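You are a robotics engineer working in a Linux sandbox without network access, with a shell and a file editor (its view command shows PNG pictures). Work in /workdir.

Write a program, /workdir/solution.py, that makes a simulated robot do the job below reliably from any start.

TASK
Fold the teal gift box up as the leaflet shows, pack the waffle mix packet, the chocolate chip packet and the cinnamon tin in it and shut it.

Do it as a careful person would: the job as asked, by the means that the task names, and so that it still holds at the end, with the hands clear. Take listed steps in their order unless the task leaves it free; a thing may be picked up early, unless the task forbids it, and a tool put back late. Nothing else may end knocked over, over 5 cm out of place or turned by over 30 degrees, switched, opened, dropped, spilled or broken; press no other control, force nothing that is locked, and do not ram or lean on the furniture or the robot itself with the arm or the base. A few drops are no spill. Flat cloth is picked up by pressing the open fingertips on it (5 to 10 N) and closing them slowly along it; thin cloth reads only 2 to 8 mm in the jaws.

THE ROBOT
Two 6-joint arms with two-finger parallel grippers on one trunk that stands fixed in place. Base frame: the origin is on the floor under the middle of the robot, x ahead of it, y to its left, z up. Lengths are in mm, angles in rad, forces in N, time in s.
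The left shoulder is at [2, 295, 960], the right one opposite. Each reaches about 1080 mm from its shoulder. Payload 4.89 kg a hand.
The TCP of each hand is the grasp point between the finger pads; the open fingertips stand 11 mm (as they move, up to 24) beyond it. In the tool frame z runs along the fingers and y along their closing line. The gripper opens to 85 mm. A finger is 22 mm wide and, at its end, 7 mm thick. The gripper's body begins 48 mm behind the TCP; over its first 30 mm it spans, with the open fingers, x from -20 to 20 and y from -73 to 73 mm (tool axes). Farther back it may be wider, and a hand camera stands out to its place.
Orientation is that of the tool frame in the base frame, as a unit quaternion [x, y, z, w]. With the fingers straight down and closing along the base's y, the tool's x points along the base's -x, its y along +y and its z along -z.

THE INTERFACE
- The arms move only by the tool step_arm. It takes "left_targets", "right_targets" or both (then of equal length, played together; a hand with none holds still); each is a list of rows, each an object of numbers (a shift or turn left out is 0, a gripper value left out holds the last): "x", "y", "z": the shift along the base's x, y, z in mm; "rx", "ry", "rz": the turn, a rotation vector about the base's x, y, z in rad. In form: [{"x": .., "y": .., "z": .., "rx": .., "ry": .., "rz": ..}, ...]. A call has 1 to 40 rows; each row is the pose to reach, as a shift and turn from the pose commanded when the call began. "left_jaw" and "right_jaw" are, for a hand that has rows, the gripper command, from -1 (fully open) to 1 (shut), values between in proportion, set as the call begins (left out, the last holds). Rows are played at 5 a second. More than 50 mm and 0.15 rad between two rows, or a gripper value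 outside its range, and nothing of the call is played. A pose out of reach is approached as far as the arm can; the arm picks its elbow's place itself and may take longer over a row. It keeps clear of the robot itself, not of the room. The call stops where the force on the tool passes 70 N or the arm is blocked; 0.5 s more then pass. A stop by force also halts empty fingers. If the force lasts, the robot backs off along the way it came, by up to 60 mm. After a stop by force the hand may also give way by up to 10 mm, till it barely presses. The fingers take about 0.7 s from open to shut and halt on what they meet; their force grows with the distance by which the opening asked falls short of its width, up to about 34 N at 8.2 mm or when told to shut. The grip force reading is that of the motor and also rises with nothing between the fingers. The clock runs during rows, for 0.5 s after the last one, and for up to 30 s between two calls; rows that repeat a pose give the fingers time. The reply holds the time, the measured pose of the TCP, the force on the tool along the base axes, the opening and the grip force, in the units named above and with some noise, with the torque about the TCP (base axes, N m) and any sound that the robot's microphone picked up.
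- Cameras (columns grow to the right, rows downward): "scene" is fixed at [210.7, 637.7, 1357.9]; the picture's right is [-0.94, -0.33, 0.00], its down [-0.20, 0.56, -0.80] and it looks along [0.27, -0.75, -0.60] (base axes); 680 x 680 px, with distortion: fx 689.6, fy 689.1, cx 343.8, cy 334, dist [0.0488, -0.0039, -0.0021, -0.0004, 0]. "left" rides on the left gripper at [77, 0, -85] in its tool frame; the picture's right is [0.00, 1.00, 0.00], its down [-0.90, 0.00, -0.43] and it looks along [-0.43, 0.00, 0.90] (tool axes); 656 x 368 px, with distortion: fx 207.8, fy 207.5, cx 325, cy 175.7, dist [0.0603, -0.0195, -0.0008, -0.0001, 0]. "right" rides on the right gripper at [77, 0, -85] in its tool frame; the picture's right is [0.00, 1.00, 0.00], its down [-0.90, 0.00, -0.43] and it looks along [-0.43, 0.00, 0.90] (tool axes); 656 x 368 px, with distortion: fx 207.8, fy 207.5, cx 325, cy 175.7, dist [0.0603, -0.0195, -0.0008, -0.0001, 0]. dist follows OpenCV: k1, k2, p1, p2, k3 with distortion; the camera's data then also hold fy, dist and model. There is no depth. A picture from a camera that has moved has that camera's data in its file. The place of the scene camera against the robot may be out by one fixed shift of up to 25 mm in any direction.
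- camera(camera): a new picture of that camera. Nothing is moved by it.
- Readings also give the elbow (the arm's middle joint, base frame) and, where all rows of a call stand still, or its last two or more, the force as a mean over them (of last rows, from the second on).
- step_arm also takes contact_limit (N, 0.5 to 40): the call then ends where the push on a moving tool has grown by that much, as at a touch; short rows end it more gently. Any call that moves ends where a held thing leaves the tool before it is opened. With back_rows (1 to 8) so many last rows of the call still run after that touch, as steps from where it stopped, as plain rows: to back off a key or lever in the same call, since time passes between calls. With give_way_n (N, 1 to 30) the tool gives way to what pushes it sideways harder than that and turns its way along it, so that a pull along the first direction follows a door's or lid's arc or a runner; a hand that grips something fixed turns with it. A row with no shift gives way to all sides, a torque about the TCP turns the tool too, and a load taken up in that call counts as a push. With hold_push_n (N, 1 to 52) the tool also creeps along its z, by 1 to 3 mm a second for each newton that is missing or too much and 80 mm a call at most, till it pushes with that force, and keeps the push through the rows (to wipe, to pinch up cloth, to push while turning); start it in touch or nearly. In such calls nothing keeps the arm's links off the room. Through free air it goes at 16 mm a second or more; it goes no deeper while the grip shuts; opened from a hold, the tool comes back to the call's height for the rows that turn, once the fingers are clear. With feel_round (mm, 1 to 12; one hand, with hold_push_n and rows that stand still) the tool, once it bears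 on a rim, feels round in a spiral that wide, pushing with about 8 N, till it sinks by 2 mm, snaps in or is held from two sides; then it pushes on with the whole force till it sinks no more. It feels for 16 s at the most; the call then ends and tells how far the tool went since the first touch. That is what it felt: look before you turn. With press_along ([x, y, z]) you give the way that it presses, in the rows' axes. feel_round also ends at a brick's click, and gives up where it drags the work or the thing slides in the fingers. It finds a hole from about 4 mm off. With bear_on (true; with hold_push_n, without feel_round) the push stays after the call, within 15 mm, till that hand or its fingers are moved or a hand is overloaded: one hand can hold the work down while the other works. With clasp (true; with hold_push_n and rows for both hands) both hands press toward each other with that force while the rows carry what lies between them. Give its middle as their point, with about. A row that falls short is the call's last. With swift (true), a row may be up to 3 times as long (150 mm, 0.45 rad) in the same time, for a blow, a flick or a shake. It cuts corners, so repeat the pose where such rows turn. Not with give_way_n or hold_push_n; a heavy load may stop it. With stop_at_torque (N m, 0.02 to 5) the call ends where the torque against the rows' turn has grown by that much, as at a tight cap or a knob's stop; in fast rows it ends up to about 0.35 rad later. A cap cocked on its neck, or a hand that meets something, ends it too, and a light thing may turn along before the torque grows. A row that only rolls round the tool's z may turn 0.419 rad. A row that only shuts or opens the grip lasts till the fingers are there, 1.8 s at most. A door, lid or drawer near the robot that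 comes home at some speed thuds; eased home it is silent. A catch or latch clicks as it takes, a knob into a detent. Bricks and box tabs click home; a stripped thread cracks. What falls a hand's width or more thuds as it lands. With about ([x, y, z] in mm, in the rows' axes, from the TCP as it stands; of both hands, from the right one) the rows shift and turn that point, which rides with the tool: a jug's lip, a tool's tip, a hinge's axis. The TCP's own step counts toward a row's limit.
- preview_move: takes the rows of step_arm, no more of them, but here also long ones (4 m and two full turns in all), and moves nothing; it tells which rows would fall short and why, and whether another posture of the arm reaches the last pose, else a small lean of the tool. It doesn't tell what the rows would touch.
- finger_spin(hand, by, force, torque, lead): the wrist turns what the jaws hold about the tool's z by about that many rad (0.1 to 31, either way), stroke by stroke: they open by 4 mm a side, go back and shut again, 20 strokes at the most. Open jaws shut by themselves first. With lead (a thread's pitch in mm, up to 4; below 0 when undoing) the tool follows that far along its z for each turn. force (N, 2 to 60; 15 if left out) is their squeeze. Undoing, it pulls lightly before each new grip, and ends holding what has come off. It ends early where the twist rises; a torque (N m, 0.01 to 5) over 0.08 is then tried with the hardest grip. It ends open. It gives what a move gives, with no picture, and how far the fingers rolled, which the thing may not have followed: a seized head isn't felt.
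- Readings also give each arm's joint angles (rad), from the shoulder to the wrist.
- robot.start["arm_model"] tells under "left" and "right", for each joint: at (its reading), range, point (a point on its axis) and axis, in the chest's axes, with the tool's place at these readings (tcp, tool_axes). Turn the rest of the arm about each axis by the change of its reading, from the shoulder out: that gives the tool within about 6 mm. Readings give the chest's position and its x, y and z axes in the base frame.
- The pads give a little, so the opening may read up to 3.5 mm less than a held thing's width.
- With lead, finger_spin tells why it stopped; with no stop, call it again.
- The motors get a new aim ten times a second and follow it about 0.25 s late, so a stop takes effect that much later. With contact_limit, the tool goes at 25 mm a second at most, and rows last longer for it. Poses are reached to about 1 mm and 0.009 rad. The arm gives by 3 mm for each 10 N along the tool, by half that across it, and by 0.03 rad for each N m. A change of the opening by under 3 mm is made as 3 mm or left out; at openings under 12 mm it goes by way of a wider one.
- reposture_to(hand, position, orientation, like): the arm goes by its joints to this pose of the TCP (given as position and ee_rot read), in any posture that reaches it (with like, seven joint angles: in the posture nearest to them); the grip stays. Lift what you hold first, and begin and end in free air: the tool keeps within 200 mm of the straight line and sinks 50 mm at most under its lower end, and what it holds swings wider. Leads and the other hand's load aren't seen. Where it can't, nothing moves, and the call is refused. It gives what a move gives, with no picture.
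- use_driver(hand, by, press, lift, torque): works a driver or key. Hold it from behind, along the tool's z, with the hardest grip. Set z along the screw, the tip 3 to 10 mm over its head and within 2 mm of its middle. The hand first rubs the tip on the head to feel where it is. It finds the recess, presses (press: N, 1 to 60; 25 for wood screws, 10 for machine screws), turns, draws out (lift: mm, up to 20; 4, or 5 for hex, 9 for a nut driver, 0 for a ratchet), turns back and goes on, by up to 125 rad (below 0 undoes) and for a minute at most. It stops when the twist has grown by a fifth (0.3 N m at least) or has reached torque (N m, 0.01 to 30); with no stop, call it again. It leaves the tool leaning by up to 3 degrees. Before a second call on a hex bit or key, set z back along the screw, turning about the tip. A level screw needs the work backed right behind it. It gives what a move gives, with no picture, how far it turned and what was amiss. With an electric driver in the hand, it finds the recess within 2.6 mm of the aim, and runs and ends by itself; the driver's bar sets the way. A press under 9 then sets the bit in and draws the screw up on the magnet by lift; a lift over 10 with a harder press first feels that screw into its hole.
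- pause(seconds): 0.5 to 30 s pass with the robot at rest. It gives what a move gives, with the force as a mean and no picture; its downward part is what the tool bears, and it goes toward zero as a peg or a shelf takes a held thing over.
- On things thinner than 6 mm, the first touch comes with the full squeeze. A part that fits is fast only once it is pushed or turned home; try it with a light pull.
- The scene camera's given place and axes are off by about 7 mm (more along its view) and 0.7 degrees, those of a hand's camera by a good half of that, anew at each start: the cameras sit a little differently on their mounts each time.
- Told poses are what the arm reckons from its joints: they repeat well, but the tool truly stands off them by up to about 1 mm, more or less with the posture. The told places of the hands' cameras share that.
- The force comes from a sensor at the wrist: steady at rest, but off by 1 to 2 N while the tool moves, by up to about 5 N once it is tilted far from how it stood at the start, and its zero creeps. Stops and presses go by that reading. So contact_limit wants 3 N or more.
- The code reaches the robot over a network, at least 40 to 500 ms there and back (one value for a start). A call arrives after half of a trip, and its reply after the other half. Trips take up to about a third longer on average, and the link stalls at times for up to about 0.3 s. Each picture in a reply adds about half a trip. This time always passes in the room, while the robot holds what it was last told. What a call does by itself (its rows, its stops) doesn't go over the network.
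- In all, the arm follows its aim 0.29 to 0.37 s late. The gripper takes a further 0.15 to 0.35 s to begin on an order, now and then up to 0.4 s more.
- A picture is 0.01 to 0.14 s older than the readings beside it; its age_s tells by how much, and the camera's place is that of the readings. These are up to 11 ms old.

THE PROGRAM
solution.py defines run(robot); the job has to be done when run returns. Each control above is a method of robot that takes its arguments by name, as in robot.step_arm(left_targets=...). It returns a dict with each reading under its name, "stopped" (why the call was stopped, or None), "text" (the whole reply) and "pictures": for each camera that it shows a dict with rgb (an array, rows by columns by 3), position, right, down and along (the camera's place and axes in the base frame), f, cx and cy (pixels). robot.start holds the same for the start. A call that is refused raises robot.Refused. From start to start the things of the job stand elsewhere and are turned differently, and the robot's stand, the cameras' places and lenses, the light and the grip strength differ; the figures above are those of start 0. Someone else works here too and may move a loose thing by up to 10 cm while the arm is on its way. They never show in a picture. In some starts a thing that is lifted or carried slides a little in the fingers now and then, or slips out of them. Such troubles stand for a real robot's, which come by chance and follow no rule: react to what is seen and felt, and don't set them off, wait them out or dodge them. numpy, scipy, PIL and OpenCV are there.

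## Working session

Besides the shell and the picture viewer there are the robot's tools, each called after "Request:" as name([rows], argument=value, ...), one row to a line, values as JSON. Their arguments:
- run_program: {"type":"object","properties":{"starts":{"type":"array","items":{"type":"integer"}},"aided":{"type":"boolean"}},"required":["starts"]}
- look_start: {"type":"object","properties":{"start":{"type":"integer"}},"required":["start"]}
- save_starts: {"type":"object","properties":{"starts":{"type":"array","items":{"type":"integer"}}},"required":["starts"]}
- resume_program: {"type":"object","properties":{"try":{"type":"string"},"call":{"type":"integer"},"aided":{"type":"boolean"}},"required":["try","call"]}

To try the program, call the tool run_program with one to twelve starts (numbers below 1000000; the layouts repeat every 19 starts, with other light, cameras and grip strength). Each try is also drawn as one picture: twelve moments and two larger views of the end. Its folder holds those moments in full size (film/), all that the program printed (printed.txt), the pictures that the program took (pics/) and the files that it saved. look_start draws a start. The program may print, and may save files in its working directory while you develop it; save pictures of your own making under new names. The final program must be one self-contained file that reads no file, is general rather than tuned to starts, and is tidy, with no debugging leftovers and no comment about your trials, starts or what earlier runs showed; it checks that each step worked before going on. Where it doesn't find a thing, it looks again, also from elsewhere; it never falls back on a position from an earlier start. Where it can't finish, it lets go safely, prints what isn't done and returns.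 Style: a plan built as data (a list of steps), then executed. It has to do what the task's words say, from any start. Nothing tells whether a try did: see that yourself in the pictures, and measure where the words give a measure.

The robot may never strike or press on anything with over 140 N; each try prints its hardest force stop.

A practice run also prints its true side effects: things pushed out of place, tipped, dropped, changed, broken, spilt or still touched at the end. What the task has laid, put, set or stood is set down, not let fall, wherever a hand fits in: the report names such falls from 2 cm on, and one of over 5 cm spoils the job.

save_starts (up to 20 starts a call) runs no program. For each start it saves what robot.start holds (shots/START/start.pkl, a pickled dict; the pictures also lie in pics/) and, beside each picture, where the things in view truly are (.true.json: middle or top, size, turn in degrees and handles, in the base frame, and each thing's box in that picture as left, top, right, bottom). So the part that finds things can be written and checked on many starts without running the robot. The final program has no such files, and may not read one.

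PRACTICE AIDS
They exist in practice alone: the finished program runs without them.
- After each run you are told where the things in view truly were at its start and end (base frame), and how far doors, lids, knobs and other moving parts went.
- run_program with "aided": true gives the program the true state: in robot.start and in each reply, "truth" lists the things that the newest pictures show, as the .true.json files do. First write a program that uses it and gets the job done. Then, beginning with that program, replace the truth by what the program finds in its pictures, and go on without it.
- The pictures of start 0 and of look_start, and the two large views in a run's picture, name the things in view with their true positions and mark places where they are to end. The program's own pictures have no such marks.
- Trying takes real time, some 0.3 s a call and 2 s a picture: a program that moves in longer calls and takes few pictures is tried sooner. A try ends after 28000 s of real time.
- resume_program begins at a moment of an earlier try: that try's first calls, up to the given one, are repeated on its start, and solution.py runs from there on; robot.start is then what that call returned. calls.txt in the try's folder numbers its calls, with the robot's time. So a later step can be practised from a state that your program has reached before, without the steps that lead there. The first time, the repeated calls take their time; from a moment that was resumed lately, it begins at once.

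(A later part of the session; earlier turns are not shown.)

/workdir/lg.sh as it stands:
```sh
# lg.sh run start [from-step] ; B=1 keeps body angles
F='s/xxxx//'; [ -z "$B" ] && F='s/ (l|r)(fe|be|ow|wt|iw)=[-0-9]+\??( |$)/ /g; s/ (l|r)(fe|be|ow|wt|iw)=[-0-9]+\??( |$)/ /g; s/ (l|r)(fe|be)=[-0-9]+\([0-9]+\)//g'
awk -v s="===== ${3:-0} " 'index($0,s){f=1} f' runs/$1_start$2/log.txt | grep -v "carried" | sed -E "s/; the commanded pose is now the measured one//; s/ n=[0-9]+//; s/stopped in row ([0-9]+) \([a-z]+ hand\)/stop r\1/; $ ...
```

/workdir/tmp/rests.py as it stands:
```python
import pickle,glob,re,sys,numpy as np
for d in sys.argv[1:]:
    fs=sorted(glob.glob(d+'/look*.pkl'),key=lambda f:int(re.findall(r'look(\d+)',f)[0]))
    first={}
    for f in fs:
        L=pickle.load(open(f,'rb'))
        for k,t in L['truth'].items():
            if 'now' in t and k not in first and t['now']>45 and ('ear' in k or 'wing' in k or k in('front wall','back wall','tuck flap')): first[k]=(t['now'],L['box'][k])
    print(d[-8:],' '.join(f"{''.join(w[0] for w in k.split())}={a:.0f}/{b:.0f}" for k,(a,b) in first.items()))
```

Request:
run_program(starts=[60,82,67,68,70,71,72,74], aided=true)

```text
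start 60: the program ran to its end; ended at 1015 s after 511 calls; force stops 0; side effects: none; picture: runs/056_start60/film.png
truly, at the start (base frame, mm): teal gift box middle [399.0, 126.0, 741.0], turned -128.0 degrees; waffle mix packet middle [588.0, 343.0, 749.0], turned 167.0 degrees; teal gift box inside top [402.0, 124.0, 742.0], turned -128.0 degrees; chocolate chip packet middle [475.0, -152.0, 748.0], turned 124.0 degrees; cinnamon tin middle [585.0, -186.0, 748.0], turned -108.0 degrees; teal gift box left inner wall middle [510.0, 270.0, 741.0], turned to 0.0 degrees (shut 90.0, open 0.0); teal gift box left wall top middle [491.0, 246.0, 741.0], turned to 0.0 degrees (shut 90.0, open 0.0); teal gift box left outer wall middle [472.0, 221.0, 741.0], turned to -0.0 degrees (shut 90.0, open 0.0); tomato slice middle [530.0, 440.0, 752.0], turned -87.0 degrees; teal gift box left front ear middle [402.0, 266.0, 741.0], turned to -0.0 degrees (shut 90.0, open 0.0); teal gift box left back ear middle [534.0, 165.0, 741.0], turned to 0.0 degrees (shut 90.0, open 0.0); sausage patty middle [448.0, 441.0, 753.0], turned -87.0 degrees; cheese square middle [364.0, 440.0, 751.0], turned -87.0 degrees; teal gift box left lid wing middle [598.0, 104.0, 741.0], turned to 0.0 degrees (shut 90.0, open 0.0); tomato slice middle [530.0, 523.0, 752.0], turned -98.0 degrees; filling platter middle [406.0, 482.0, 743.0], turned -90.0 degrees
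truly, at the end (base frame, mm): teal gift box left wall top middle [485.0, 91.0, 799.0], turned to 88.2 degrees (shut 90.0, open 0.0); teal gift box right wall top middle [474.0, -86.0, 799.0], turned to 85.6 degrees (shut 90.0, open 0.0); teal gift box left lid wing middle [483.0, 83.0, 775.0], turned to 95.2 degrees (shut 90.0, open 0.0); teal gift box right lid wing middle [474.0, -79.0, 775.0], turned to 92.7 degrees (shut 90.0, open 0.0); teal gift box left outer wall middle [485.0, 94.0, 770.0], turned to 89.6 degrees (shut 90.0, open 0.0); teal gift box left inner wall middle [485.0, 89.0, 771.0], turned to 91.6 degrees (shut 90.0, open 0.0); teal gift box right outer wall middle [474.0, -88.0, 770.0], turned to 89.5 degrees (shut 90.0, open 0.0); teal gift box right inner wall middle [474.0, -83.0, 771.0], turned to 93.7 degrees (shut 90.0, open 0.0); teal gift box lid middle [479.0, 3.0, 797.0], turned to 91.0 degrees (shut 90.0, open 0.0); teal gift box back wall middle [535.0, -1.0, 770.0], turned to 91.1 degrees (shut 90.0, open 0.0); teal gift box front wall middle [423.0, 6.0, 770.0], turned to 89.3 degrees (shut 90.0, open 0.0); gift box leaflet middle [786.0, 110.0, 873.0], turned -94.0 degrees; tomato slice middle [530.0, 440.0, 752.0], turned -87.0 degrees; sausage patty middle [448.0, 441.0, 753.0], turned -87.0 degrees; cheese square middle [364.0, 440.0, 751.0], turned -87.0 degrees
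truly, parts that move: teal gift box left inner wall turns from 90 (shut) to 0 (open) degrees: 0 at the start, 0 to 95.9 on the way, 91.6 at the end; teal gift box left wall top turns from 90 (shut) to 0 (open) degrees: 0 at the start, -0.3 to 103.8 on the way, 88.2 at the end; teal gift box left outer wall turns from 90 (shut) to 0 (open) degrees: -0 at the start, -4.5 to 90.5 on the way, 89.6 at the end; teal gift box left front ear turns from 90 (shut) to 0 (open) degrees: -0 at the start, -15.3 to 164.2 on the way, 89.5 at the end; teal gift box left back ear turns from 90 (shut) to 0 (open) degrees: 0 at the start, -22.3 to 159.9 on the way, 89.5 at the end; teal gift box left lid wing turns from 90 (shut) to 0 (open) degrees: 0 at the start, -0.8 to 159.8 on the way, 95.2 at the end; teal gift box right lid wing turns from 90 (shut) to 0 (open) degrees: 0 at the start, 0 to 163.2 on the way, 92.7 at the end; teal gift box lid turns from 90 (shut) to 0 (open) degrees: -0 at the start, -28.9 to 91 on the way, 91 at the end
fold the left wing: the check afterwards failed
fold the left wing: the check afterwards failed

start 82: the program ran to its end; ended at 886 s after 446 calls; force stops 0; side effects: none; picture: runs/056_start82/film.png
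truly, at the start (base frame, mm): teal gift box middle [395.0, -176.0, 741.0], turned -90.0 degrees; waffle mix packet middle [533.0, 128.0, 749.0], turned 156.0 degrees; teal gift box inside top [399.0, -176.0, 742.0], turned -90.0 degrees; chocolate chip packet middle [508.0, -382.0, 748.0], turned 142.0 degrees; cinnamon tin middle [699.0, -372.0, 748.0], turned 18.0 degrees; teal gift box left lid wing middle [566.0, -73.0, 741.0], turned to 0.0 degrees (shut 90.0, open 0.0); teal gift box left back ear middle [479.0, -63.0, 741.0], turned to 0.0 degrees (shut 90.0, open 0.0); tomato slice middle [530.0, 241.0, 752.0], turned -87.0 degrees; gift box leaflet middle [770.0, -116.0, 873.0], turned -89.0 degrees; teal gift box left inner wall middle [396.0, 6.0, 741.0], turned to 0.0 degrees (shut 90.0, open 0.0); teal gift box left wall top middle [396.0, -25.0, 741.0], turned to 0.0 degrees (shut 90.0, open 0.0); teal gift box right inner wall middle [395.0, -358.0, 741.0], turned to 0.0 degrees (shut 90.0, open 0.0); sausage patty middle [447.0, 241.0, 753.0], turned -87.0 degrees; teal gift box left outer wall middle [395.0, -56.0, 741.0], turned to -0.0 degrees (shut 90.0, open 0.0); teal gift box right back ear middle [478.0, -290.0, 741.0], turned to 0.0 degrees (shut 90.0, open 0.0); teal gift box right wall top middle [395.0, -328.0, 741.0], turned to 0.0 degrees (shut 90.0, open 0.0)
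truly, at the end (base frame, mm): teal gift box middle [515.0, -56.0, 741.0], turned -88.0 degrees; teal gift box inside top [519.0, -55.0, 742.0], turned -88.0 degrees; chocolate chip packet middle [554.0, -376.0, 748.0], turned 180.0 degrees; cinnamon tin middle [699.0, -372.0, 748.0], turned 18.0 degrees; teal gift box left front ear middle [482.0, 34.0, 768.0], turned to 84.0 degrees (shut 90.0, open 0.0); teal gift box left back ear middle [545.0, 36.0, 769.0], turned to 85.1 degrees (shut 90.0, open 0.0); teal gift box left lid wing middle [573.0, 51.0, 855.0], turned to -0.5 degrees (shut 90.0, open 0.0); teal gift box front wall middle [460.0, -57.0, 770.0], turned to 91.3 degrees (shut 90.0, open 0.0); teal gift box left outer wall middle [511.0, 64.0, 741.0], turned to 0.4 degrees (shut 90.0, open 0.0); teal gift box left wall top middle [510.0, 96.0, 741.0], turned to 0.6 degrees (shut 90.0, open 0.0); teal gift box right outer wall middle [518.0, -147.0, 770.0], turned to 89.5 degrees (shut 90.0, open 0.0); teal gift box lid middle [576.0, -54.0, 854.0], turned to -0.3 degrees (shut 90.0, open 0.0); teal gift box right wall top middle [518.0, -144.0, 799.0], turned to 86.8 degrees (shut 90.0, open 0.0); teal gift box right inner wall middle [518.0, -141.0, 771.0], turned to 92.5 degrees (shut 90.0, open 0.0); teal gift box left inner wall middle [509.0, 126.0, 742.0], turned to 0.4 degrees (shut 90.0, open 0.0); teal gift box back wall middle [573.0, -54.0, 770.0], turned to 87.6 degrees (shut 90.0, open 0.0)
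truly, parts that move: teal gift box left lid wing turns from 90 (shut) to 0 (open) degrees: 0 at the start, -0.5 to 1 on the way, -0.5 at the end; teal gift box left back ear turns from 90 (shut) to 0 (open) degrees: 0 at the start, 0 to 164.5 on the way, 85.1 at the end; teal gift box left inner wall turns from 90 (shut) to 0 (open) degrees: 0 at the start, -0.1 to 2.8 on the way, 0.4 at the end; teal gift box left wall top turns from 90 (shut) to 0 (open) degrees: 0 at the start, -0.4 to 3.1 on the way, 0.6 at the end; teal gift box right inner wall turns from 90 (shut) to 0 (open) degrees: 0 at the start, 0 to 114.1 on the way, 92.5 at the end; teal gift box left outer wall turns from 90 (shut) to 0 (open) degrees: -0 at the start, -4.4 to 10.3 on the way, 0.4 at the end; teal gift box right back ear turns from 90 (shut) to 0 (open) degrees: 0 at the start, 0 to 166 on the way, 89.5 at the end; teal gift box right wall top turns from 90 (shut) to 0 (open) degrees: 0 at the start, 0 to 88.1 on the way, 86.8 at the end
raise the back wall: the check afterwards failed
raise the back wall: the check afterwards failed
fold and lock the right wall: the box does not look as it should
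fold and lock the right wall: the ears did not go down
fold and lock the right wall: the ears did not go down

start 67: the program ran to its end; ended at 908 s after 492 calls; force stops 0; side effects: none; picture: runs/056_start67/film.png
truly, at the start (base frame, mm): teal gift box middle [313.0, 45.0, 741.0], turned -67.0 degrees; waffle mix packet middle [543.0, 259.0, 749.0], turned -4.0 degrees; teal gift box inside top [317.0, 47.0, 742.0], turned -67.0 degrees; chocolate chip packet middle [515.0, -150.0, 748.0], turned 89.0 degrees; cinnamon tin middle [485.0, -229.0, 748.0], turned -3.0 degrees; tomato slice middle [530.0, 390.0, 752.0], turned -87.0 degrees; gift box leaflet middle [771.0, 10.0, 873.0], turned -91.0 degrees; tomato slice middle [530.0, 473.0, 752.0], turned -98.0 degrees; slider leaflet middle [747.0, 622.0, 873.0], turned -90.0 degrees; sausage patty middle [448.0, 391.0, 753.0], turned -87.0 degrees; teal gift box right inner wall middle [384.0, -122.0, 741.0], turned to 0.0 degrees (shut 90.0, open 0.0); teal gift box tuck flap middle [543.0, 143.0, 741.0], turned to -0.0 degrees (shut 90.0, open 0.0); teal gift box right lid wing middle [511.0, 16.0, 741.0], turned to 0.0 degrees (shut 90.0, open 0.0); sausage patty middle [448.0, 474.0, 753.0], turned -98.0 degrees; teal gift box right back ear middle [434.0, -26.0, 741.0], turned to 0.0 degrees (shut 90.0, open 0.0); teal gift box right wall top middle [372.0, -94.0, 741.0], turned to 0.0 degrees (shut 90.0, open 0.0)
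truly, at the end (base frame, mm): teal gift box left wall top middle [492.0, 89.0, 799.0], turned to 88.4 degrees (shut 90.0, open 0.0); teal gift box right wall top middle [479.0, -88.0, 799.0], turned to 85.4 degrees (shut 90.0, open 0.0); teal gift box left lid wing middle [491.0, 83.0, 775.0], turned to 91.2 degrees (shut 90.0, open 0.0); teal gift box right lid wing middle [479.0, -80.0, 775.0], turned to 92.5 degrees (shut 90.0, open 0.0); teal gift box left outer wall middle [492.0, 92.0, 770.0], turned to 89.6 degrees (shut 90.0, open 0.0); teal gift box left inner wall middle [492.0, 87.0, 771.0], turned to 91.6 degrees (shut 90.0, open 0.0); teal gift box right outer wall middle [479.0, -90.0, 770.0], turned to 89.5 degrees (shut 90.0, open 0.0); teal gift box right inner wall middle [480.0, -85.0, 771.0], turned to 93.8 degrees (shut 90.0, open 0.0); teal gift box lid middle [486.0, 1.0, 797.0], turned to 90.9 degrees (shut 90.0, open 0.0); teal gift box back wall middle [541.0, -3.0, 770.0], turned to 91.2 degrees (shut 90.0, open 0.0); teal gift box front wall middle [430.0, 5.0, 770.0], turned to 89.2 degrees (shut 90.0, open 0.0); gift box leaflet middle [771.0, 10.0, 873.0], turned -91.0 degrees; tomato slice middle [530.0, 390.0, 752.0], turned -87.0 degrees; sausage patty middle [448.0, 391.0, 753.0], turned -87.0 degrees; cheese square middle [364.0, 390.0, 751.0], turned -87.0 degrees; filling platter middle [406.0, 432.0, 743.0], turned -90.0 degrees
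truly, parts that move: teal gift box right inner wall turns from 90 (shut) to 0 (open) degrees: 0 at the start, 0 to 114.3 on the way, 93.8 at the end; teal gift box tuck flap turns from 90 (shut) to 0 (open) degrees: -0 at the start, -2.8 to 112.1 on the way, 88.7 at the end; teal gift box right lid wing turns from 90 (shut) to 0 (open) degrees: 0 at the start, -0.2 to 162.2 on the way, 92.5 at the end; teal gift box right back ear turns from 90 (shut) to 0 (open) degrees: 0 at the start, -7.9 to 163.5 on the way, 89.5 at the end; teal gift box right wall top turns from 90 (shut) to 0 (open) degrees: 0 at the start, 0 to 88 on the way, 85.4 at the end; teal gift box left lid wing turns from 90 (shut) to 0 (open) degrees: 0 at the start, -0.7 to 160.5 on the way, 91.2 at the end; teal gift box lid turns from 90 (shut) to 0 (open) degrees: -0 at the start, -29.8 to 90.9 on the way, 90.9 at the end; teal gift box right outer wall turns from 90 (shut) to 0 (open) degrees: -0 at the start, -0 to 90.5 on the way, 89.5 at the end

start 68: the program ran to its end; ended at 825 s after 426 calls; force stops 0; side effects: none; picture: runs/056_start68/film.png
truly, at the start (base frame, mm): teal gift box middle [301.0, -103.0, 741.0], turned -106.0 degrees; waffle mix packet middle [502.0, 147.0, 749.0], turned -59.0 degrees; teal gift box inside top [305.0, -104.0, 742.0], turned -106.0 degrees; chocolate chip packet middle [537.0, -306.0, 748.0], turned -88.0 degrees; cinnamon tin middle [620.0, -242.0, 748.0], turned 19.0 degrees; teal gift box tuck flap middle [542.0, -171.0, 741.0], turned to -0.0 degrees (shut 90.0, open 0.0); gift box leaflet middle [777.0, -65.0, 873.0], turned -90.0 degrees; tomato slice middle [530.0, 290.0, 752.0], turned -87.0 degrees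; teal gift box left lid wing middle [494.0, -49.0, 741.0], turned to 0.0 degrees (shut 90.0, open 0.0); teal gift box right lid wing middle [437.0, -250.0, 741.0], turned to 0.0 degrees (shut 90.0, open 0.0); teal gift box left back ear middle [412.0, -17.0, 741.0], turned to 0.0 degrees (shut 90.0, open 0.0); sausage patty middle [448.0, 291.0, 753.0], turned -87.0 degrees; teal gift box lid middle [464.0, -149.0, 741.0], turned to -0.0 degrees (shut 90.0, open 0.0); teal gift box left inner wall middle [350.0, 72.0, 741.0], turned to 0.0 degrees (shut 90.0, open 0.0); teal gift box left wall top middle [342.0, 42.0, 741.0], turned to 0.0 degrees (shut 90.0, open 0.0); tomato slice middle [530.0, 373.0, 752.0], turned -98.0 degrees
truly, at the end (base frame, mm): teal gift box left wall top middle [493.0, 77.0, 799.0], turned to 87.9 degrees (shut 90.0, open 0.0); teal gift box right wall top middle [489.0, -100.0, 799.0], turned to 85.5 degrees (shut 90.0, open 0.0); teal gift box left lid wing middle [492.0, 71.0, 775.0], turned to 90.2 degrees (shut 90.0, open 0.0); teal gift box right lid wing middle [489.0, -94.0, 775.0], turned to 91.2 degrees (shut 90.0, open 0.0); teal gift box left outer wall middle [493.0, 79.0, 770.0], turned to 89.6 degrees (shut 90.0, open 0.0); teal gift box left inner wall middle [493.0, 75.0, 771.0], turned to 92.1 degrees (shut 90.0, open 0.0); teal gift box right outer wall middle [489.0, -103.0, 770.0], turned to 89.5 degrees (shut 90.0, open 0.0); teal gift box lid middle [491.0, -12.0, 797.0], turned to 90.8 degrees (shut 90.0, open 0.0); teal gift box right inner wall middle [490.0, -98.0, 771.0], turned to 93.8 degrees (shut 90.0, open 0.0); teal gift box back wall middle [546.0, -13.0, 770.0], turned to 91.3 degrees (shut 90.0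, open 0.0); teal gift box front wall middle [435.0, -11.0, 770.0], turned to 89.1 degrees (shut 90.0, open 0.0); teal gift box tuck flap middle [437.0, -11.0, 769.0], turned to 88.7 degrees (shut 90.0, open 0.0); tomato slice middle [530.0, 290.0, 752.0], turned -87.0 degrees; sausage patty middle [448.0, 291.0, 753.0], turned -87.0 degrees; gift box leaflet middle [777.0, -65.0, 873.0], turned -90.0 degrees; cheese square middle [364.0, 290.0, 751.0], turned -87.0 degrees
truly, parts that move: teal gift box tuck flap turns from 90 (shut) to 0 (open) degrees: -0 at the start, -3.8 to 119.5 on the way, 88.7 at the end; teal gift box left lid wing turns from 90 (shut) to 0 (open) degrees: 0 at the start, -0.6 to 158.6 on the way, 90.2 at the end; teal gift box right lid wing turns from 90 (shut) to 0 (open) degrees: 0 at the start, -0.2 to 160.2 on the way, 91.2 at the end; teal gift box left back ear turns from 90 (shut) to 0 (open) degrees: 0 at the start, -22.1 to 160.6 on the way, 89.5 at the end; teal gift box lid turns from 90 (shut) to 0 (open) degrees: -0 at the start, -29 to 90.9 on the way, 90.8 at the end; teal gift box left inner wall turns from 90 (shut) to 0 (open) degrees: 0 at the start, 0 to 105.8 on the way, 92.1 at the end; teal gift box left wall top turns from 90 (shut) to 0 (open) degrees: 0 at the start, -0.3 to 103.7 on the way, 87.9 at the end; teal gift box right back ear turns from 90 (shut) to 0 (open) degrees: 0 at the start, -7.8 to 164 on the way, 89.5 at the end

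start 70: the program ran to its end; ended at 821 s after 433 calls; force stops 0; side effects: none; picture: runs/056_start70/film.png
truly, at the start (base frame, mm): teal gift box middle [347.0, 6.0, 741.0], turned -72.0 degrees; waffle mix packet middle [534.0, 228.0, 749.0], turned -123.0 degrees; teal gift box inside top [351.0, 8.0, 742.0], turned -72.0 degrees; chocolate chip packet middle [525.0, -136.0, 748.0], turned 41.0 degrees; cinnamon tin middle [696.0, -230.0, 748.0], turned 64.0 degrees; gift box leaflet middle [764.0, 47.0, 873.0], turned -84.0 degrees; tomato slice middle [530.0, 391.0, 752.0], turned -87.0 degrees; teal gift box tuck flap middle [585.0, 82.0, 741.0], turned to -0.0 degrees (shut 90.0, open 0.0); teal gift box left lid wing middle [478.0, 157.0, 741.0], turned to 0.0 degrees (shut 90.0, open 0.0); sausage patty middle [447.0, 391.0, 753.0], turned -87.0 degrees; tomato slice middle [530.0, 474.0, 752.0], turned -98.0 degrees; teal gift box lid middle [508.0, 57.0, 741.0], turned to -0.0 degrees (shut 90.0, open 0.0); teal gift box right inner wall middle [402.0, -167.0, 741.0], turned to 0.0 degrees (shut 90.0, open 0.0); teal gift box left back ear middle [392.0, 139.0, 741.0], turned to 0.0 degrees (shut 90.0, open 0.0); sausage patty middle [447.0, 474.0, 753.0], turned -98.0 degrees; teal gift box right wall top middle [392.0, -138.0, 741.0], turned to 0.0 degrees (shut 90.0, open 0.0)
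truly, at the end (base frame, mm): teal gift box left wall top middle [479.0, 89.0, 799.0], turned to 88.4 degrees (shut 90.0, open 0.0); teal gift box right wall top middle [475.0, -88.0, 799.0], turned to 84.3 degrees (shut 90.0, open 0.0); teal gift box left lid wing middle [478.0, 82.0, 775.0], turned to 93.1 degrees (shut 90.0, open 0.0); teal gift box right lid wing middle [474.0, -82.0, 775.0], turned to 90.2 degrees (shut 90.0, open 0.0); teal gift box left outer wall middle [479.0, 92.0, 770.0], turned to 89.6 degrees (shut 90.0, open 0.0); teal gift box left inner wall middle [479.0, 87.0, 771.0], turned to 91.6 degrees (shut 90.0, open 0.0); teal gift box right inner wall middle [475.0, -85.0, 771.0], turned to 94.9 degrees (shut 90.0, open 0.0); teal gift box right outer wall middle [475.0, -90.0, 770.0], turned to 89.6 degrees (shut 90.0, open 0.0); teal gift box lid middle [477.0, 1.0, 797.0], turned to 91.0 degrees (shut 90.0, open 0.0); teal gift box back wall middle [533.0, -1.0, 770.0], turned to 91.2 degrees (shut 90.0, open 0.0); teal gift box front wall middle [421.0, 2.0, 770.0], turned to 89.3 degrees (shut 90.0, open 0.0); teal gift box tuck flap middle [423.0, 2.0, 769.0], turned to 88.6 degrees (shut 90.0, open 0.0); gift box leaflet middle [764.0, 47.0, 873.0], turned -84.0 degrees; sausage patty middle [447.0, 391.0, 753.0], turned -87.0 degrees; tomato slice middle [530.0, 391.0, 752.0], turned -87.0 degrees; cheese square middle [364.0, 391.0, 751.0], turned -87.0 degrees
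truly, parts that move: teal gift box tuck flap turns from 90 (shut) to 0 (open) degrees: -0 at the start, -5.2 to 110.8 on the way, 88.6 at the end; teal gift box left lid wing turns from 90 (shut) to 0 (open) degrees: 0 at the start, -0.5 to 163.4 on the way, 93.1 at the end; teal gift box lid turns from 90 (shut) to 0 (open) degrees: -0 at the start, -27.8 to 91 on the way, 91 at the end; teal gift box right inner wall turns from 90 (shut) to 0 (open) degrees: 0 at the start, 0 to 114.5 on the way, 94.9 at the end; teal gift box left back ear turns from 90 (shut) to 0 (open) degrees: 0 at the start, -20.3 to 161.6 on the way, 89.5 at the end; teal gift box right wall top turns from 90 (shut) to 0 (open) degrees: 0 at the start, 0 to 87.9 on the way, 84.3 at the end; teal gift box right back ear turns from 90 (shut) to 0 (open) degrees: 0 at the start, -6.8 to 163.9 on the way, 89.5 at the end; teal gift box right lid wing turns from 90 (shut) to 0 (open) degrees: 0 at the start, 0 to 158.5 on the way, 90.2 at the end

start 71: the program ran to its end; ended at 858 s after 461 calls; force stops 0; side effects: none; picture: runs/056_start71/film.png
truly, at the start (base frame, mm): teal gift box middle [426.0, 130.0, 741.0], turned -59.0 degrees; waffle mix packet middle [698.0, 294.0, 750.0], turned -103.0 degrees; teal gift box inside top [430.0, 132.0, 742.0], turned -59.0 degrees; chocolate chip packet middle [384.0, -152.0, 748.0], turned -159.0 degrees; cinnamon tin middle [571.0, -132.0, 748.0], turned -95.0 degrees; tomato slice middle [580.0, 390.0, 752.0], turned -87.0 degrees; tomato slice middle [580.0, 473.0, 752.0], turned -98.0 degrees; gift box leaflet middle [820.0, -15.0, 873.0], turned -89.0 degrees; teal gift box right inner wall middle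 [521.0, -26.0, 741.0], turned to 0.0 degrees (shut 90.0, open 0.0); sausage patty middle [498.0, 391.0, 753.0], turned -87.0 degrees; sausage patty middle [498.0, 474.0, 753.0], turned -98.0 degrees; teal gift box right wall top middle [505.0, 1.0, 741.0], turned to 0.0 degrees (shut 90.0, open 0.0); teal gift box tuck flap middle [640.0, 259.0, 741.0], turned to -0.0 degrees (shut 90.0, open 0.0); teal gift box left lid wing middle [518.0, 308.0, 741.0], turned to 0.0 degrees (shut 90.0, open 0.0); slider leaflet middle [797.0, 622.0, 873.0], turned -90.0 degrees; teal gift box right outer wall middle [488.0, 27.0, 741.0], turned to -0.0 degrees (shut 90.0, open 0.0)
truly, at the end (base frame, mm): teal gift box left wall top middle [488.0, 89.0, 799.0], turned to 88.3 degrees (shut 90.0, open 0.0); teal gift box right wall top middle [485.0, -88.0, 799.0], turned to 85.6 degrees (shut 90.0, open 0.0); teal gift box left lid wing middle [487.0, 83.0, 775.0], turned to 91.7 degrees (shut 90.0, open 0.0); teal gift box right lid wing middle [484.0, -80.0, 775.0], turned to 94.0 degrees (shut 90.0, open 0.0); teal gift box left outer wall middle [488.0, 92.0, 770.0], turned to 89.6 degrees (shut 90.0, open 0.0); teal gift box left inner wall middle [488.0, 87.0, 771.0], turned to 91.7 degrees (shut 90.0, open 0.0); teal gift box right outer wall middle [485.0, -90.0, 770.0], turned to 89.5 degrees (shut 90.0, open 0.0); teal gift box right inner wall middle [485.0, -85.0, 771.0], turned to 93.6 degrees (shut 90.0, open 0.0); teal gift box lid middle [486.0, 1.0, 797.0], turned to 91.1 degrees (shut 90.0, open 0.0); teal gift box back wall middle [542.0, 0.0, 770.0], turned to 91.0 degrees (shut 90.0, open 0.0); teal gift box front wall middle [430.0, 2.0, 770.0], turned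 to 89.3 degrees (shut 90.0, open 0.0); sausage patty middle [498.0, 391.0, 753.0], turned -87.0 degrees; tomato slice middle [580.0, 390.0, 752.0], turned -87.0 degrees; cheese square middle [414.0, 390.0, 751.0], turned -87.0 degrees; gift box leaflet middle [820.0, -15.0, 873.0], turned -89.0 degrees; egg round middle [331.0, 390.0, 753.0], turned -87.0 degrees
truly, parts that move: teal gift box right inner wall turns from 90 (shut) to 0 (open) degrees: 0 at the start, 0 to 110.8 on the way, 93.6 at the end; teal gift box right wall top turns from 90 (shut) to 0 (open) degrees: 0 at the start, 0 to 88.1 on the way, 85.6 at the end; teal gift box tuck flap turns from 90 (shut) to 0 (open) degrees: -0 at the start, -6.3 to 111.9 on the way, 88.5 at the end; teal gift box left lid wing turns from 90 (shut) to 0 (open) degrees: 0 at the start, -0.8 to 161.3 on the way, 91.7 at the end; teal gift box right outer wall turns from 90 (shut) to 0 (open) degrees: -0 at the start, -0 to 90.4 on the way, 89.5 at the end; teal gift box lid turns from 90 (shut) to 0 (open) degrees: -0 at the start, -28.3 to 91.1 on the way, 91.1 at the end; teal gift box right front ear turns from 90 (shut) to 0 (open) degrees: -0 at the start, -13.9 to 166.6 on the way, 89.5 at the end; teal gift box right back ear turns from 90 (shut) to 0 (open) degrees: 0 at the start, -7.6 to 162.5 on the way, 89.5 at the end

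start 72: the program ran to its end; ended at 849 s after 454 calls; force stops 0; side effects: none; picture: runs/056_start72/film.png
truly, at the start (base frame, mm): teal gift box middle [506.0, -6.0, 741.0], turned -115.0 degrees; waffle mix packet middle [618.0, 141.0, 751.0], turned 175.0 degrees; teal gift box inside top [509.0, -8.0, 742.0], turned -115.0 degrees; chocolate chip packet middle [626.0, -274.0, 748.0], turned 129.0 degrees; cinnamon tin middle [704.0, -236.0, 748.0], turned -9.0 degrees; teal gift box left wall top middle [570.0, 131.0, 741.0], turned to 0.0 degrees (shut 90.0, open 0.0); teal gift box left outer wall middle [557.0, 102.0, 741.0], turned to -0.0 degrees (shut 90.0, open 0.0); teal gift box left inner wall middle [583.0, 159.0, 741.0], turned to 0.0 degrees (shut 90.0, open 0.0); teal gift box left front ear middle [478.0, 131.0, 741.0], turned to -0.0 degrees (shut 90.0, open 0.0); teal gift box right lid wing middle [616.0, -173.0, 741.0], turned to 0.0 degrees (shut 90.0, open 0.0); teal gift box left back ear middle [629.0, 61.0, 741.0], turned to 0.0 degrees (shut 90.0, open 0.0); sausage patty middle [547.0, 291.0, 753.0], turned -87.0 degrees; teal gift box front wall middle [429.0, 29.0, 741.0], turned to -0.0 degrees (shut 90.0, open 0.0); cheese square middle [464.0, 291.0, 751.0], turned -87.0 degrees; teal gift box right back ear middle [533.0, -144.0, 741.0], turned to 0.0 degrees (shut 90.0, open 0.0); tomato slice middle [630.0, 291.0, 752.0], turned -87.0 degrees
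truly, at the end (base frame, mm): teal gift box middle [492.0, -7.0, 741.0], turned -90.0 degrees; teal gift box left wall top middle [493.0, 82.0, 799.0], turned to 87.4 degrees (shut 90.0, open 0.0); teal gift box right wall top middle [492.0, -96.0, 799.0], turned to 85.7 degrees (shut 90.0, open 0.0); teal gift box left lid wing middle [492.0, 75.0, 775.0], turned to 89.9 degrees (shut 90.0, open 0.0); teal gift box right lid wing middle [491.0, -89.0, 775.0], turned to 92.0 degrees (shut 90.0, open 0.0); teal gift box left outer wall middle [493.0, 84.0, 770.0], turned to 89.6 degrees (shut 90.0, open 0.0); teal gift box left inner wall middle [493.0, 79.0, 771.0], turned to 92.6 degrees (shut 90.0, open 0.0); teal gift box right outer wall middle [492.0, -98.0, 770.0], turned to 89.5 degrees (shut 90.0, open 0.0); teal gift box right inner wall middle [492.0, -93.0, 771.0], turned to 93.5 degrees (shut 90.0, open 0.0); teal gift box lid middle [492.0, -7.0, 797.0], turned to 91.0 degrees (shut 90.0, open 0.0); teal gift box back wall middle [548.0, -7.0, 770.0], turned to 91.2 degrees (shut 90.0, open 0.0); teal gift box front wall middle [436.0, -7.0, 770.0], turned to 89.2 degrees (shut 90.0, open 0.0); teal gift box tuck flap middle [438.0, -7.0, 769.0], turned to 88.6 degrees (shut 90.0, open 0.0); sausage patty middle [547.0, 291.0, 753.0], turned -87.0 degrees; cheese square middle [464.0, 291.0, 751.0], turned -87.0 degrees; egg round middle [381.0, 291.0, 753.0], turned -87.0 degrees
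truly, parts that move: teal gift box left wall top turns from 90 (shut) to 0 (open) degrees: 0 at the start, -0.3 to 103.6 on the way, 87.4 at the end; teal gift box left outer wall turns from 90 (shut) to 0 (open) degrees: -0 at the start, -3.8 to 90.5 on the way, 89.6 at the end; teal gift box left inner wall turns from 90 (shut) to 0 (open) degrees: 0 at the start, 0 to 105.7 on the way, 92.6 at the end; teal gift box left front ear turns from 90 (shut) to 0 (open) degrees: -0 at the start, -16.4 to 163.7 on the way, 89.5 at the end; teal gift box right lid wing turns from 90 (shut) to 0 (open) degrees: 0 at the start, 0 to 162.2 on the way, 92 at the end; teal gift box left back ear turns from 90 (shut) to 0 (open) degrees: 0 at the start, 0 to 163.9 on the way, 89.5 at the end; teal gift box front wall turns from 90 (shut) to 0 (open) degrees: -0 at the start, -0 to 146.3 on the way, 89.2 at the end; teal gift box right back ear turns from 90 (shut) to 0 (open) degrees: 0 at the start, 0 to 166.7 on the way, 89.5 at the end
pack the chocolate chip packet: a finger met the chocolate chip packet

start 74: the program ran to its end; ended at 805 s after 467 calls; force stops 0; side effects: none; picture: runs/056_start74/film.png
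truly, at the start (base frame, mm): teal gift box middle [446.0, -55.0, 741.0], turned -123.0 degrees; waffle mix packet middle [524.0, 231.0, 749.0], turned 74.0 degrees; teal gift box inside top [449.0, -57.0, 742.0], turned -123.0 degrees; chocolate chip packet middle [607.0, -222.0, 750.0], turned 114.0 degrees; cinnamon tin middle [508.0, -290.0, 748.0], turned 100.0 degrees; teal gift box left inner wall middle [546.0, 97.0, 741.0], turned to -0.0 degrees (shut 90.0, open 0.0); teal gift box right lid wing middle [531.0, -236.0, 741.0], turned to 0.0 degrees (shut 90.0, open 0.0); teal gift box left wall top middle [529.0, 71.0, 741.0], turned to -0.0 degrees (shut 90.0, open 0.0); tomato slice middle [580.0, 340.0, 752.0], turned -87.0 degrees; teal gift box right back ear middle [453.0, -195.0, 741.0], turned to 0.0 degrees (shut 90.0, open 0.0); teal gift box left outer wall middle [512.0, 45.0, 741.0], turned to -0.0 degrees (shut 90.0, open 0.0); sausage patty middle [498.0, 341.0, 753.0], turned -87.0 degrees; teal gift box left back ear middle [578.0, -7.0, 741.0], turned to 0.0 degrees (shut 90.0, open 0.0); teal gift box left front ear middle [439.0, 85.0, 741.0], turned to -0.0 degrees (shut 90.0, open 0.0); teal gift box right inner wall middle [346.0, -207.0, 741.0], turned to -0.0 degrees (shut 90.0, open 0.0); teal gift box right wall top middle [363.0, -181.0, 741.0], turned to -0.0 degrees (shut 90.0, open 0.0)
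truly, at the end (base frame, mm): teal gift box left wall top middle [490.0, 92.0, 799.0], turned to 88.5 degrees (shut 90.0, open 0.0); teal gift box right wall top middle [487.0, -86.0, 799.0], turned to 85.1 degrees (shut 90.0, open 0.0); teal gift box left lid wing middle [489.0, 85.0, 775.0], turned to 92.2 degrees (shut 90.0, open 0.0); teal gift box right lid wing middle [486.0, -79.0, 775.0], turned to 91.7 degrees (shut 90.0, open 0.0); teal gift box left outer wall middle [490.0, 94.0, 770.0], turned to 89.6 degrees (shut 90.0, open 0.0); teal gift box left inner wall middle [490.0, 89.0, 771.0], turned to 91.6 degrees (shut 90.0, open 0.0); teal gift box right outer wall middle [487.0, -88.0, 770.0], turned to 89.6 degrees (shut 90.0, open 0.0); teal gift box right inner wall middle [487.0, -83.0, 771.0], turned to 94.2 degrees (shut 90.0, open 0.0); teal gift box lid middle [489.0, 3.0, 797.0], turned to 91.0 degrees (shut 90.0, open 0.0); teal gift box back wall middle [544.0, 2.0, 770.0], turned to 91.1 degrees (shut 90.0, open 0.0); teal gift box front wall middle [432.0, 4.0, 770.0], turned to 89.3 degrees (shut 90.0, open 0.0); teal gift box tuck flap middle [434.0, 4.0, 769.0], turned to 88.5 degrees (shut 90.0, open 0.0); sausage patty middle [498.0, 341.0, 753.0], turned -87.0 degrees; tomato slice middle [580.0, 340.0, 752.0], turned -87.0 degrees; cheese square middle [414.0, 340.0, 751.0], turned -87.0 degrees; gift box leaflet middle [806.0, -64.0, 873.0], turned -88.0 degrees
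truly, parts that move: teal gift box left inner wall turns from 90 (shut) to 0 (open) degrees: -0 at the start, -0 to 105.8 on the way, 91.6 at the end; teal gift box right lid wing turns from 90 (shut) to 0 (open) degrees: 0 at the start, -0.3 to 161.5 on the way, 91.7 at the end; teal gift box left wall top turns from 90 (shut) to 0 (open) degrees: -0 at the start, -0.4 to 103.9 on the way, 88.5 at the end; teal gift box right back ear turns from 90 (shut) to 0 (open) degrees: 0 at the start, -6.4 to 162.5 on the way, 89.5 at the end; teal gift box left outer wall turns from 90 (shut) to 0 (open) degrees: -0 at the start, -4.1 to 90.5 on the way, 89.6 at the end; teal gift box left back ear turns from 90 (shut) to 0 (open) degrees: 0 at the start, -19.8 to 162.6 on the way, 89.5 at the end; teal gift box left front ear turns from 90 (shut) to 0 (open) degrees: -0 at the start, -14.6 to 164.2 on the way, 89.5 at the end; teal gift box right inner wall turns from 90 (shut) to 0 (open) degrees: -0 at the start, -0 to 113.1 on the way, 94.2 at the end
```

```bash
cd /workdir
B=1 W=230 sh lg.sh 056 82 4 | grep -v "saw " | head -70; python3 tmp/rests.py runs/056_start*
```

```text
[130] ===== 4 raise the back wall t 263 real 487
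[135] LOOK left right [385.7 -24.4 0.2] err [ 0.7 -1.4 0.2] 0.98 fw=74
[138] pinched front wall 2.1 14.9 [0.3 0.5 0. ]
[157] lid held at 87.7 [2.5 0.7 4.5]
[158] # right [-41.6 49.1 106.7] F [-2. -3.3 11.4]
[167] LOOK right [348.3 -23.9 -0.5] err [ 0.3 -2.9 -0.5] 0.98 fw=75? bw=61? lid=20? tf=-2(-7) lfe=-3 rfe=-3?
[167] TROUBLE the check afterwards failed require:22
[168] # left stop r2: the held thing left the tool [ 0.2 187.2 31. ] F [-0.4 1. -1.5]
[173] LOOK left right [347.7 -21.2 -0.6] err [-0.3 -0.2 -0.6] 0.97 fw=75? bw=57? lid=25 tf=-6 lfe=-4 rfe=-3 rwt=-7? riw=3?
[174] ===== 4 raise the back wall t 341 real 694
[181] pinched lid 2.1 14.9 [-0.9 0.5 -0.2]
[183] lid held at 89.5 [2.8 1.1 5. ]
[193] LOOK right [348.4 -23. -0.7] err [ 0.4 -2. -0.7] 0.98 fw=75? bw=62? lid=22? tf=-6 lfe=-4 rfe=-3? rwt=-7? riw=3?
[193] TROUBLE the check afterwards failed require:22
[194] # left stop r2: the held thing left the tool [ -0.8 187.4 30.8] F [ 0.4 1.4 -0.9]
[199] LOOK left right [347.7 -20.6 -0.6] err [-0.3 -0.6 -0.6] 0.97 fw=75? bw=60? lid=25 tf=-7 lfe=-4 rfe=-3 rwt=-5(0) riw=5?
[200] ===== 4 raise the back wall t 402 real 827
[207] pinched lid 2.1 14.5 [0.3 0.2 1.2]
[209] lid held at 89.8 [1.9 0.6 5. ]
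[218] LOOK right [348.3 -22. -0.6] err [ 0.3 -2. 0.4] 0.98 fw=75? bw=64? lid=20? tf=-7 lfe=-4 rfe=-3? rwt=-5? riw=5?
[219] # left stop r3: the held thing left the tool [ -1.5 178.2 55.7] F [-0. 0.9 -1.2]
[224] LOOK left right [347.9 -20.4 -0.6] err [-0.1 -0.4 0.4] 0.98 fw=75? bw=63? lid=22 tf=-7 lfe=-4 rfe=-3 rwt=-5? riw=5?
[227] pinched front wall 2.1 15.1 [0.2 0.5 1.6]
[231] LOOK left [469.9 -60.8 0.3] err [-0.1 1.2 0.3] 0.97 fw=91 bw=62 lid=21 tf=-7 lfe=-4 rfe=-3 rwt=-5(0) riw=5(-0)
[232] ===== 5 bring the box between the hands t 473 real 968
[235] LOOK left [469.7 -60.3 0.2] err [-0.3 0.7 0.2] 0.96 fw=91 bw=62 lid=21 tf=-7 lfe=-3 rfe=-3 rwt=-5(0) riw=5(-0)
[236] ===== 6 fold the left back ear in t 475 real 977
[243] LOOK left [468.7 -59.1 0.6] err [-0.3 0.9 -0.4] 0.98 fw=85 bw=58 lid=21 tf=-7? lfe=-3 lbe=87 rfe=-3 rwt=-5(0) riw=5(-0)
[244] ===== 7 fold the left front ear in t 490 real 1036
[251] LOOK left [467.7 -58.2 1. ] err [-1.3 -0.2 0. ] 0.99 fw=85 bw=58 lid=21 tf=-7? lfe=84 lbe=87 rfe=-3 rwt=-5(0) riw=5(-0)
[252] ===== 8 fold the right back ear in t 506 real 1089
[257] LOOK left right [467.9 -59.2 0.9] err [-1.1 -1.2 -0.1] 0.97 fw=76? bw=57? lid=23 tf=-7 lfe=84 lbe=86 rfe=-3 rwt=-5(0) riw=5?
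[260] pinched front wall 2.1 15.2 [-1.2 1.1 -0.9]
[267] LOOK right [468.7 -60.1 0.9] err [ 0.7 -1.1 -0.1] 0.97 fw=84 bw=58 lid=21 tf=-7? lfe=84 lbe=86 rfe=-3 rbe=87 rwt=-5? riw=5?
[268] ===== 9 fold the right front ear in t 532 real 1160
[275] LOOK right [469.7 -61.3 1. ] err [ 0.7 -1.3 -0. ] 0.97 fw=84 bw=58 lid=21 tf=-7? lfe=84 lbe=86 rfe=87 rbe=87 rwt=-5? riw=5?
[276] ===== 10 fold and lock the right wall t 547 real 1212
[294] ears pressed [ 1.1 88.3 44.7]
[300] # right stop r3: the held thing left the tool [ 0.7 79.2 18.8] F [ 1.1 -0.8 0.8]
[313] # right heard: click, click [26.7 88.7 14. ] F [ 1.2 -3.2 26.8]
[313] home 2 [26.7 88.7 14. ] [ 1.2 -3.2 26.8]
[321] LOOK left right [470.9 -62.1 0.8] err [-0.1 -0.1 -0.2] 0.61 fw=87? bw=89? lid=15(-1) tf=-7 lfe=84 lbe=86 rfe=87(90) rbe=87 row=87(90) rwt=89 riw=90
[325] LOOK left right [470.7 -62.3 0.7] err [-0.3 -0.3 -0.3] 0.67 fw=87? bw=85? lid=8(-1) tf=-7 lfe=84 lbe=86 rfe=87(90) rbe=87 row=87 rwt=87 riw=92
[331] LOOK left right [470.6 -62.3 0.6] err [-0.4 -0.3 -0.4] 0.62 fw=87? bw=77? lid=24(-1) tf=-7 lfe=84 lbe=86 rfe=85(90) rbe=87 row=88 rwt=86 riw=93
[331] TROUBLE the box does not look as it should fold_side_wall:1681 > look:1336
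[335] LOOK left right [470.8 -62.3 0.7] err [-0.2 -0.3 -0.3] 0.95 fw=87? bw=85? tf=-6 lfe=83 lbe=85 rfe=84(90) rbe=87 row=87 rwt=92(87) riw=89(92)
[336] ===== 10 fold and lock the right wall t 664 real 1504
[338] LOOK left right [471.1 -62.3 0.7] err [ 0.1 -0.3 -0.3] 0.96 fw=87? bw=86? tf=-6 lfe=83 lbe=85 rfe=83(90) rbe=87 row=87 rwt=91(87) riw=88(92)
[341] pinched front wall 2.1 15.1 [ 0.4 0.9 -1.1]
[358] # left [-0.9 88.6 55. ] F [-4.5 2.5 11.3]
[359] ears pressed [-0.7 88.6 55.1]
[367] ears pressed [ 0.6 88.6 53.8]
[368] # left stop r1: the held thing left the tool [-1.3 89.8 71.9] F [ 0.2 1. -1.5]
[376] ears pressed [ 0.3 88.7 52.2]
[377] # left stop r1: the held thing left the tool [-0.7 89.9 72.7] F [ 0.3 1.3 -0.8]
[378] TROUBLE the ears did not go down fold_side_wall:1674 > press_ears:1603
[386] LOOK left right [486.1 -53.6 3.6] err [-32.9 -2.6 -0.4] 0.32 fw=100(91) bw=73? lid=5(0) tf=-1(-7) lfe=5(84) lbe=-12(85) llw=-8(-0) rfe=5? rbe=99(90) row=64(90) rwt=90(87) riw=87(92) rlw=-12(-0)
[390] LOOK left right [518.9 -51.1 4.2] err [-0.1 -0.1 0.2] 0.94 fw=91 bw=88? tf=-7 lfe=84 lbe=86 rfe=98? rbe=88 row=87 rwt=90(87) riw=96(92)
[394] LOOK left right [518.8 -51.3 4.3] err [-0.2 -0.3 0.3] 0.94 fw=91? bw=88? tf=-6 lfe=84 lbe=86 rfe=98? rbe=88 row=88 rwt=90(87) riw=96(92)
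[397] pinched front wall 2.1 15.2 [ 0.1 -0. 1.4]
[401] LOOK left [470. -62.1 -0.1] err [ 0. -0.1 -0.1] tilt 1 0.92 fw=90 bw=89 tf=-7 lfe=84 lbe=86 rfe=98? rbe=88 row=88 rwt=90(87) riw=96(92)
[402] ===== 10 fold and lock the right wall t 814 real 1764
[407] LOOK left right [470.8 -62.6 0.3] err [ 0.8 -0.6 0.3] 0.96 fw=91? bw=89? tf=-6 lfe=84 lbe=86 rfe=98? rbe=88 row=88 rwt=90(87) riw=96(92)
[410] pinched front wall 2.1 15.0 [ 0.7 1.5 -0.3]
[428] ears pressed [-0.6 88.9 54.9]
[435] # left [-0.2 87.8 55.7] F [-3.7 0.8 14.8]
[436] ears pressed [-0.2 87.8 55.9]
[444] ears pressed [ 0.2 88.2 52.2]
[445] # left stop r1: the held thing left the tool [-0.8 89.7 73.1] F [ 0.2 0.5 -0.8]
[446] TROUBLE the ears did not go down fold_side_wall:1674 > press_ears:1603
_start60 fw=76/76 bw=83/82 lbe=83/86 lfe=86/88 rbe=86/87 rfe=85/87 llw=90/13 rlw=93/89 tf=54/54
_start67 fw=76/76 bw=82/81 lbe=84/86 lfe=85/86 rbe=85/86 rfe=85/87 llw=91/89 rlw=92/90 tf=55/54
_start68 fw=76/76 bw=82/80 lbe=84/86 lfe=85/86 rbe=85/87 rfe=86/87 llw=90/89 rlw=91/89 tf=55/54
_start70 fw=76/75 bw=83/82 lbe=84/86 lfe=84/86 rbe=85/87 rfe=86/87 llw=93/90 rlw=90/88 tf=54/54
_start71 fw=75/75 bw=83/82 lbe=84/86 lfe=84/86 rbe=84/86 rfe=87/88 llw=92/89 rlw=94/90 tf=55/54
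_start72 fw=75/75 bw=61/61 lbe=85/86 lfe=84/86 rbe=86/88 rfe=85/86 llw=91/90 rlw=92/90 tf=51/50
_start74 fw=75/75 bw=83/81 lbe=84/84 lfe=84/85 rbe=84/86 rfe=85/86 llw=94/115 rlw=92/89 tf=54/54
_start82 fw=75/75 bw=62/62 lbe=86/87 lfe=84/84 rbe=86/87 rfe=85/87
```

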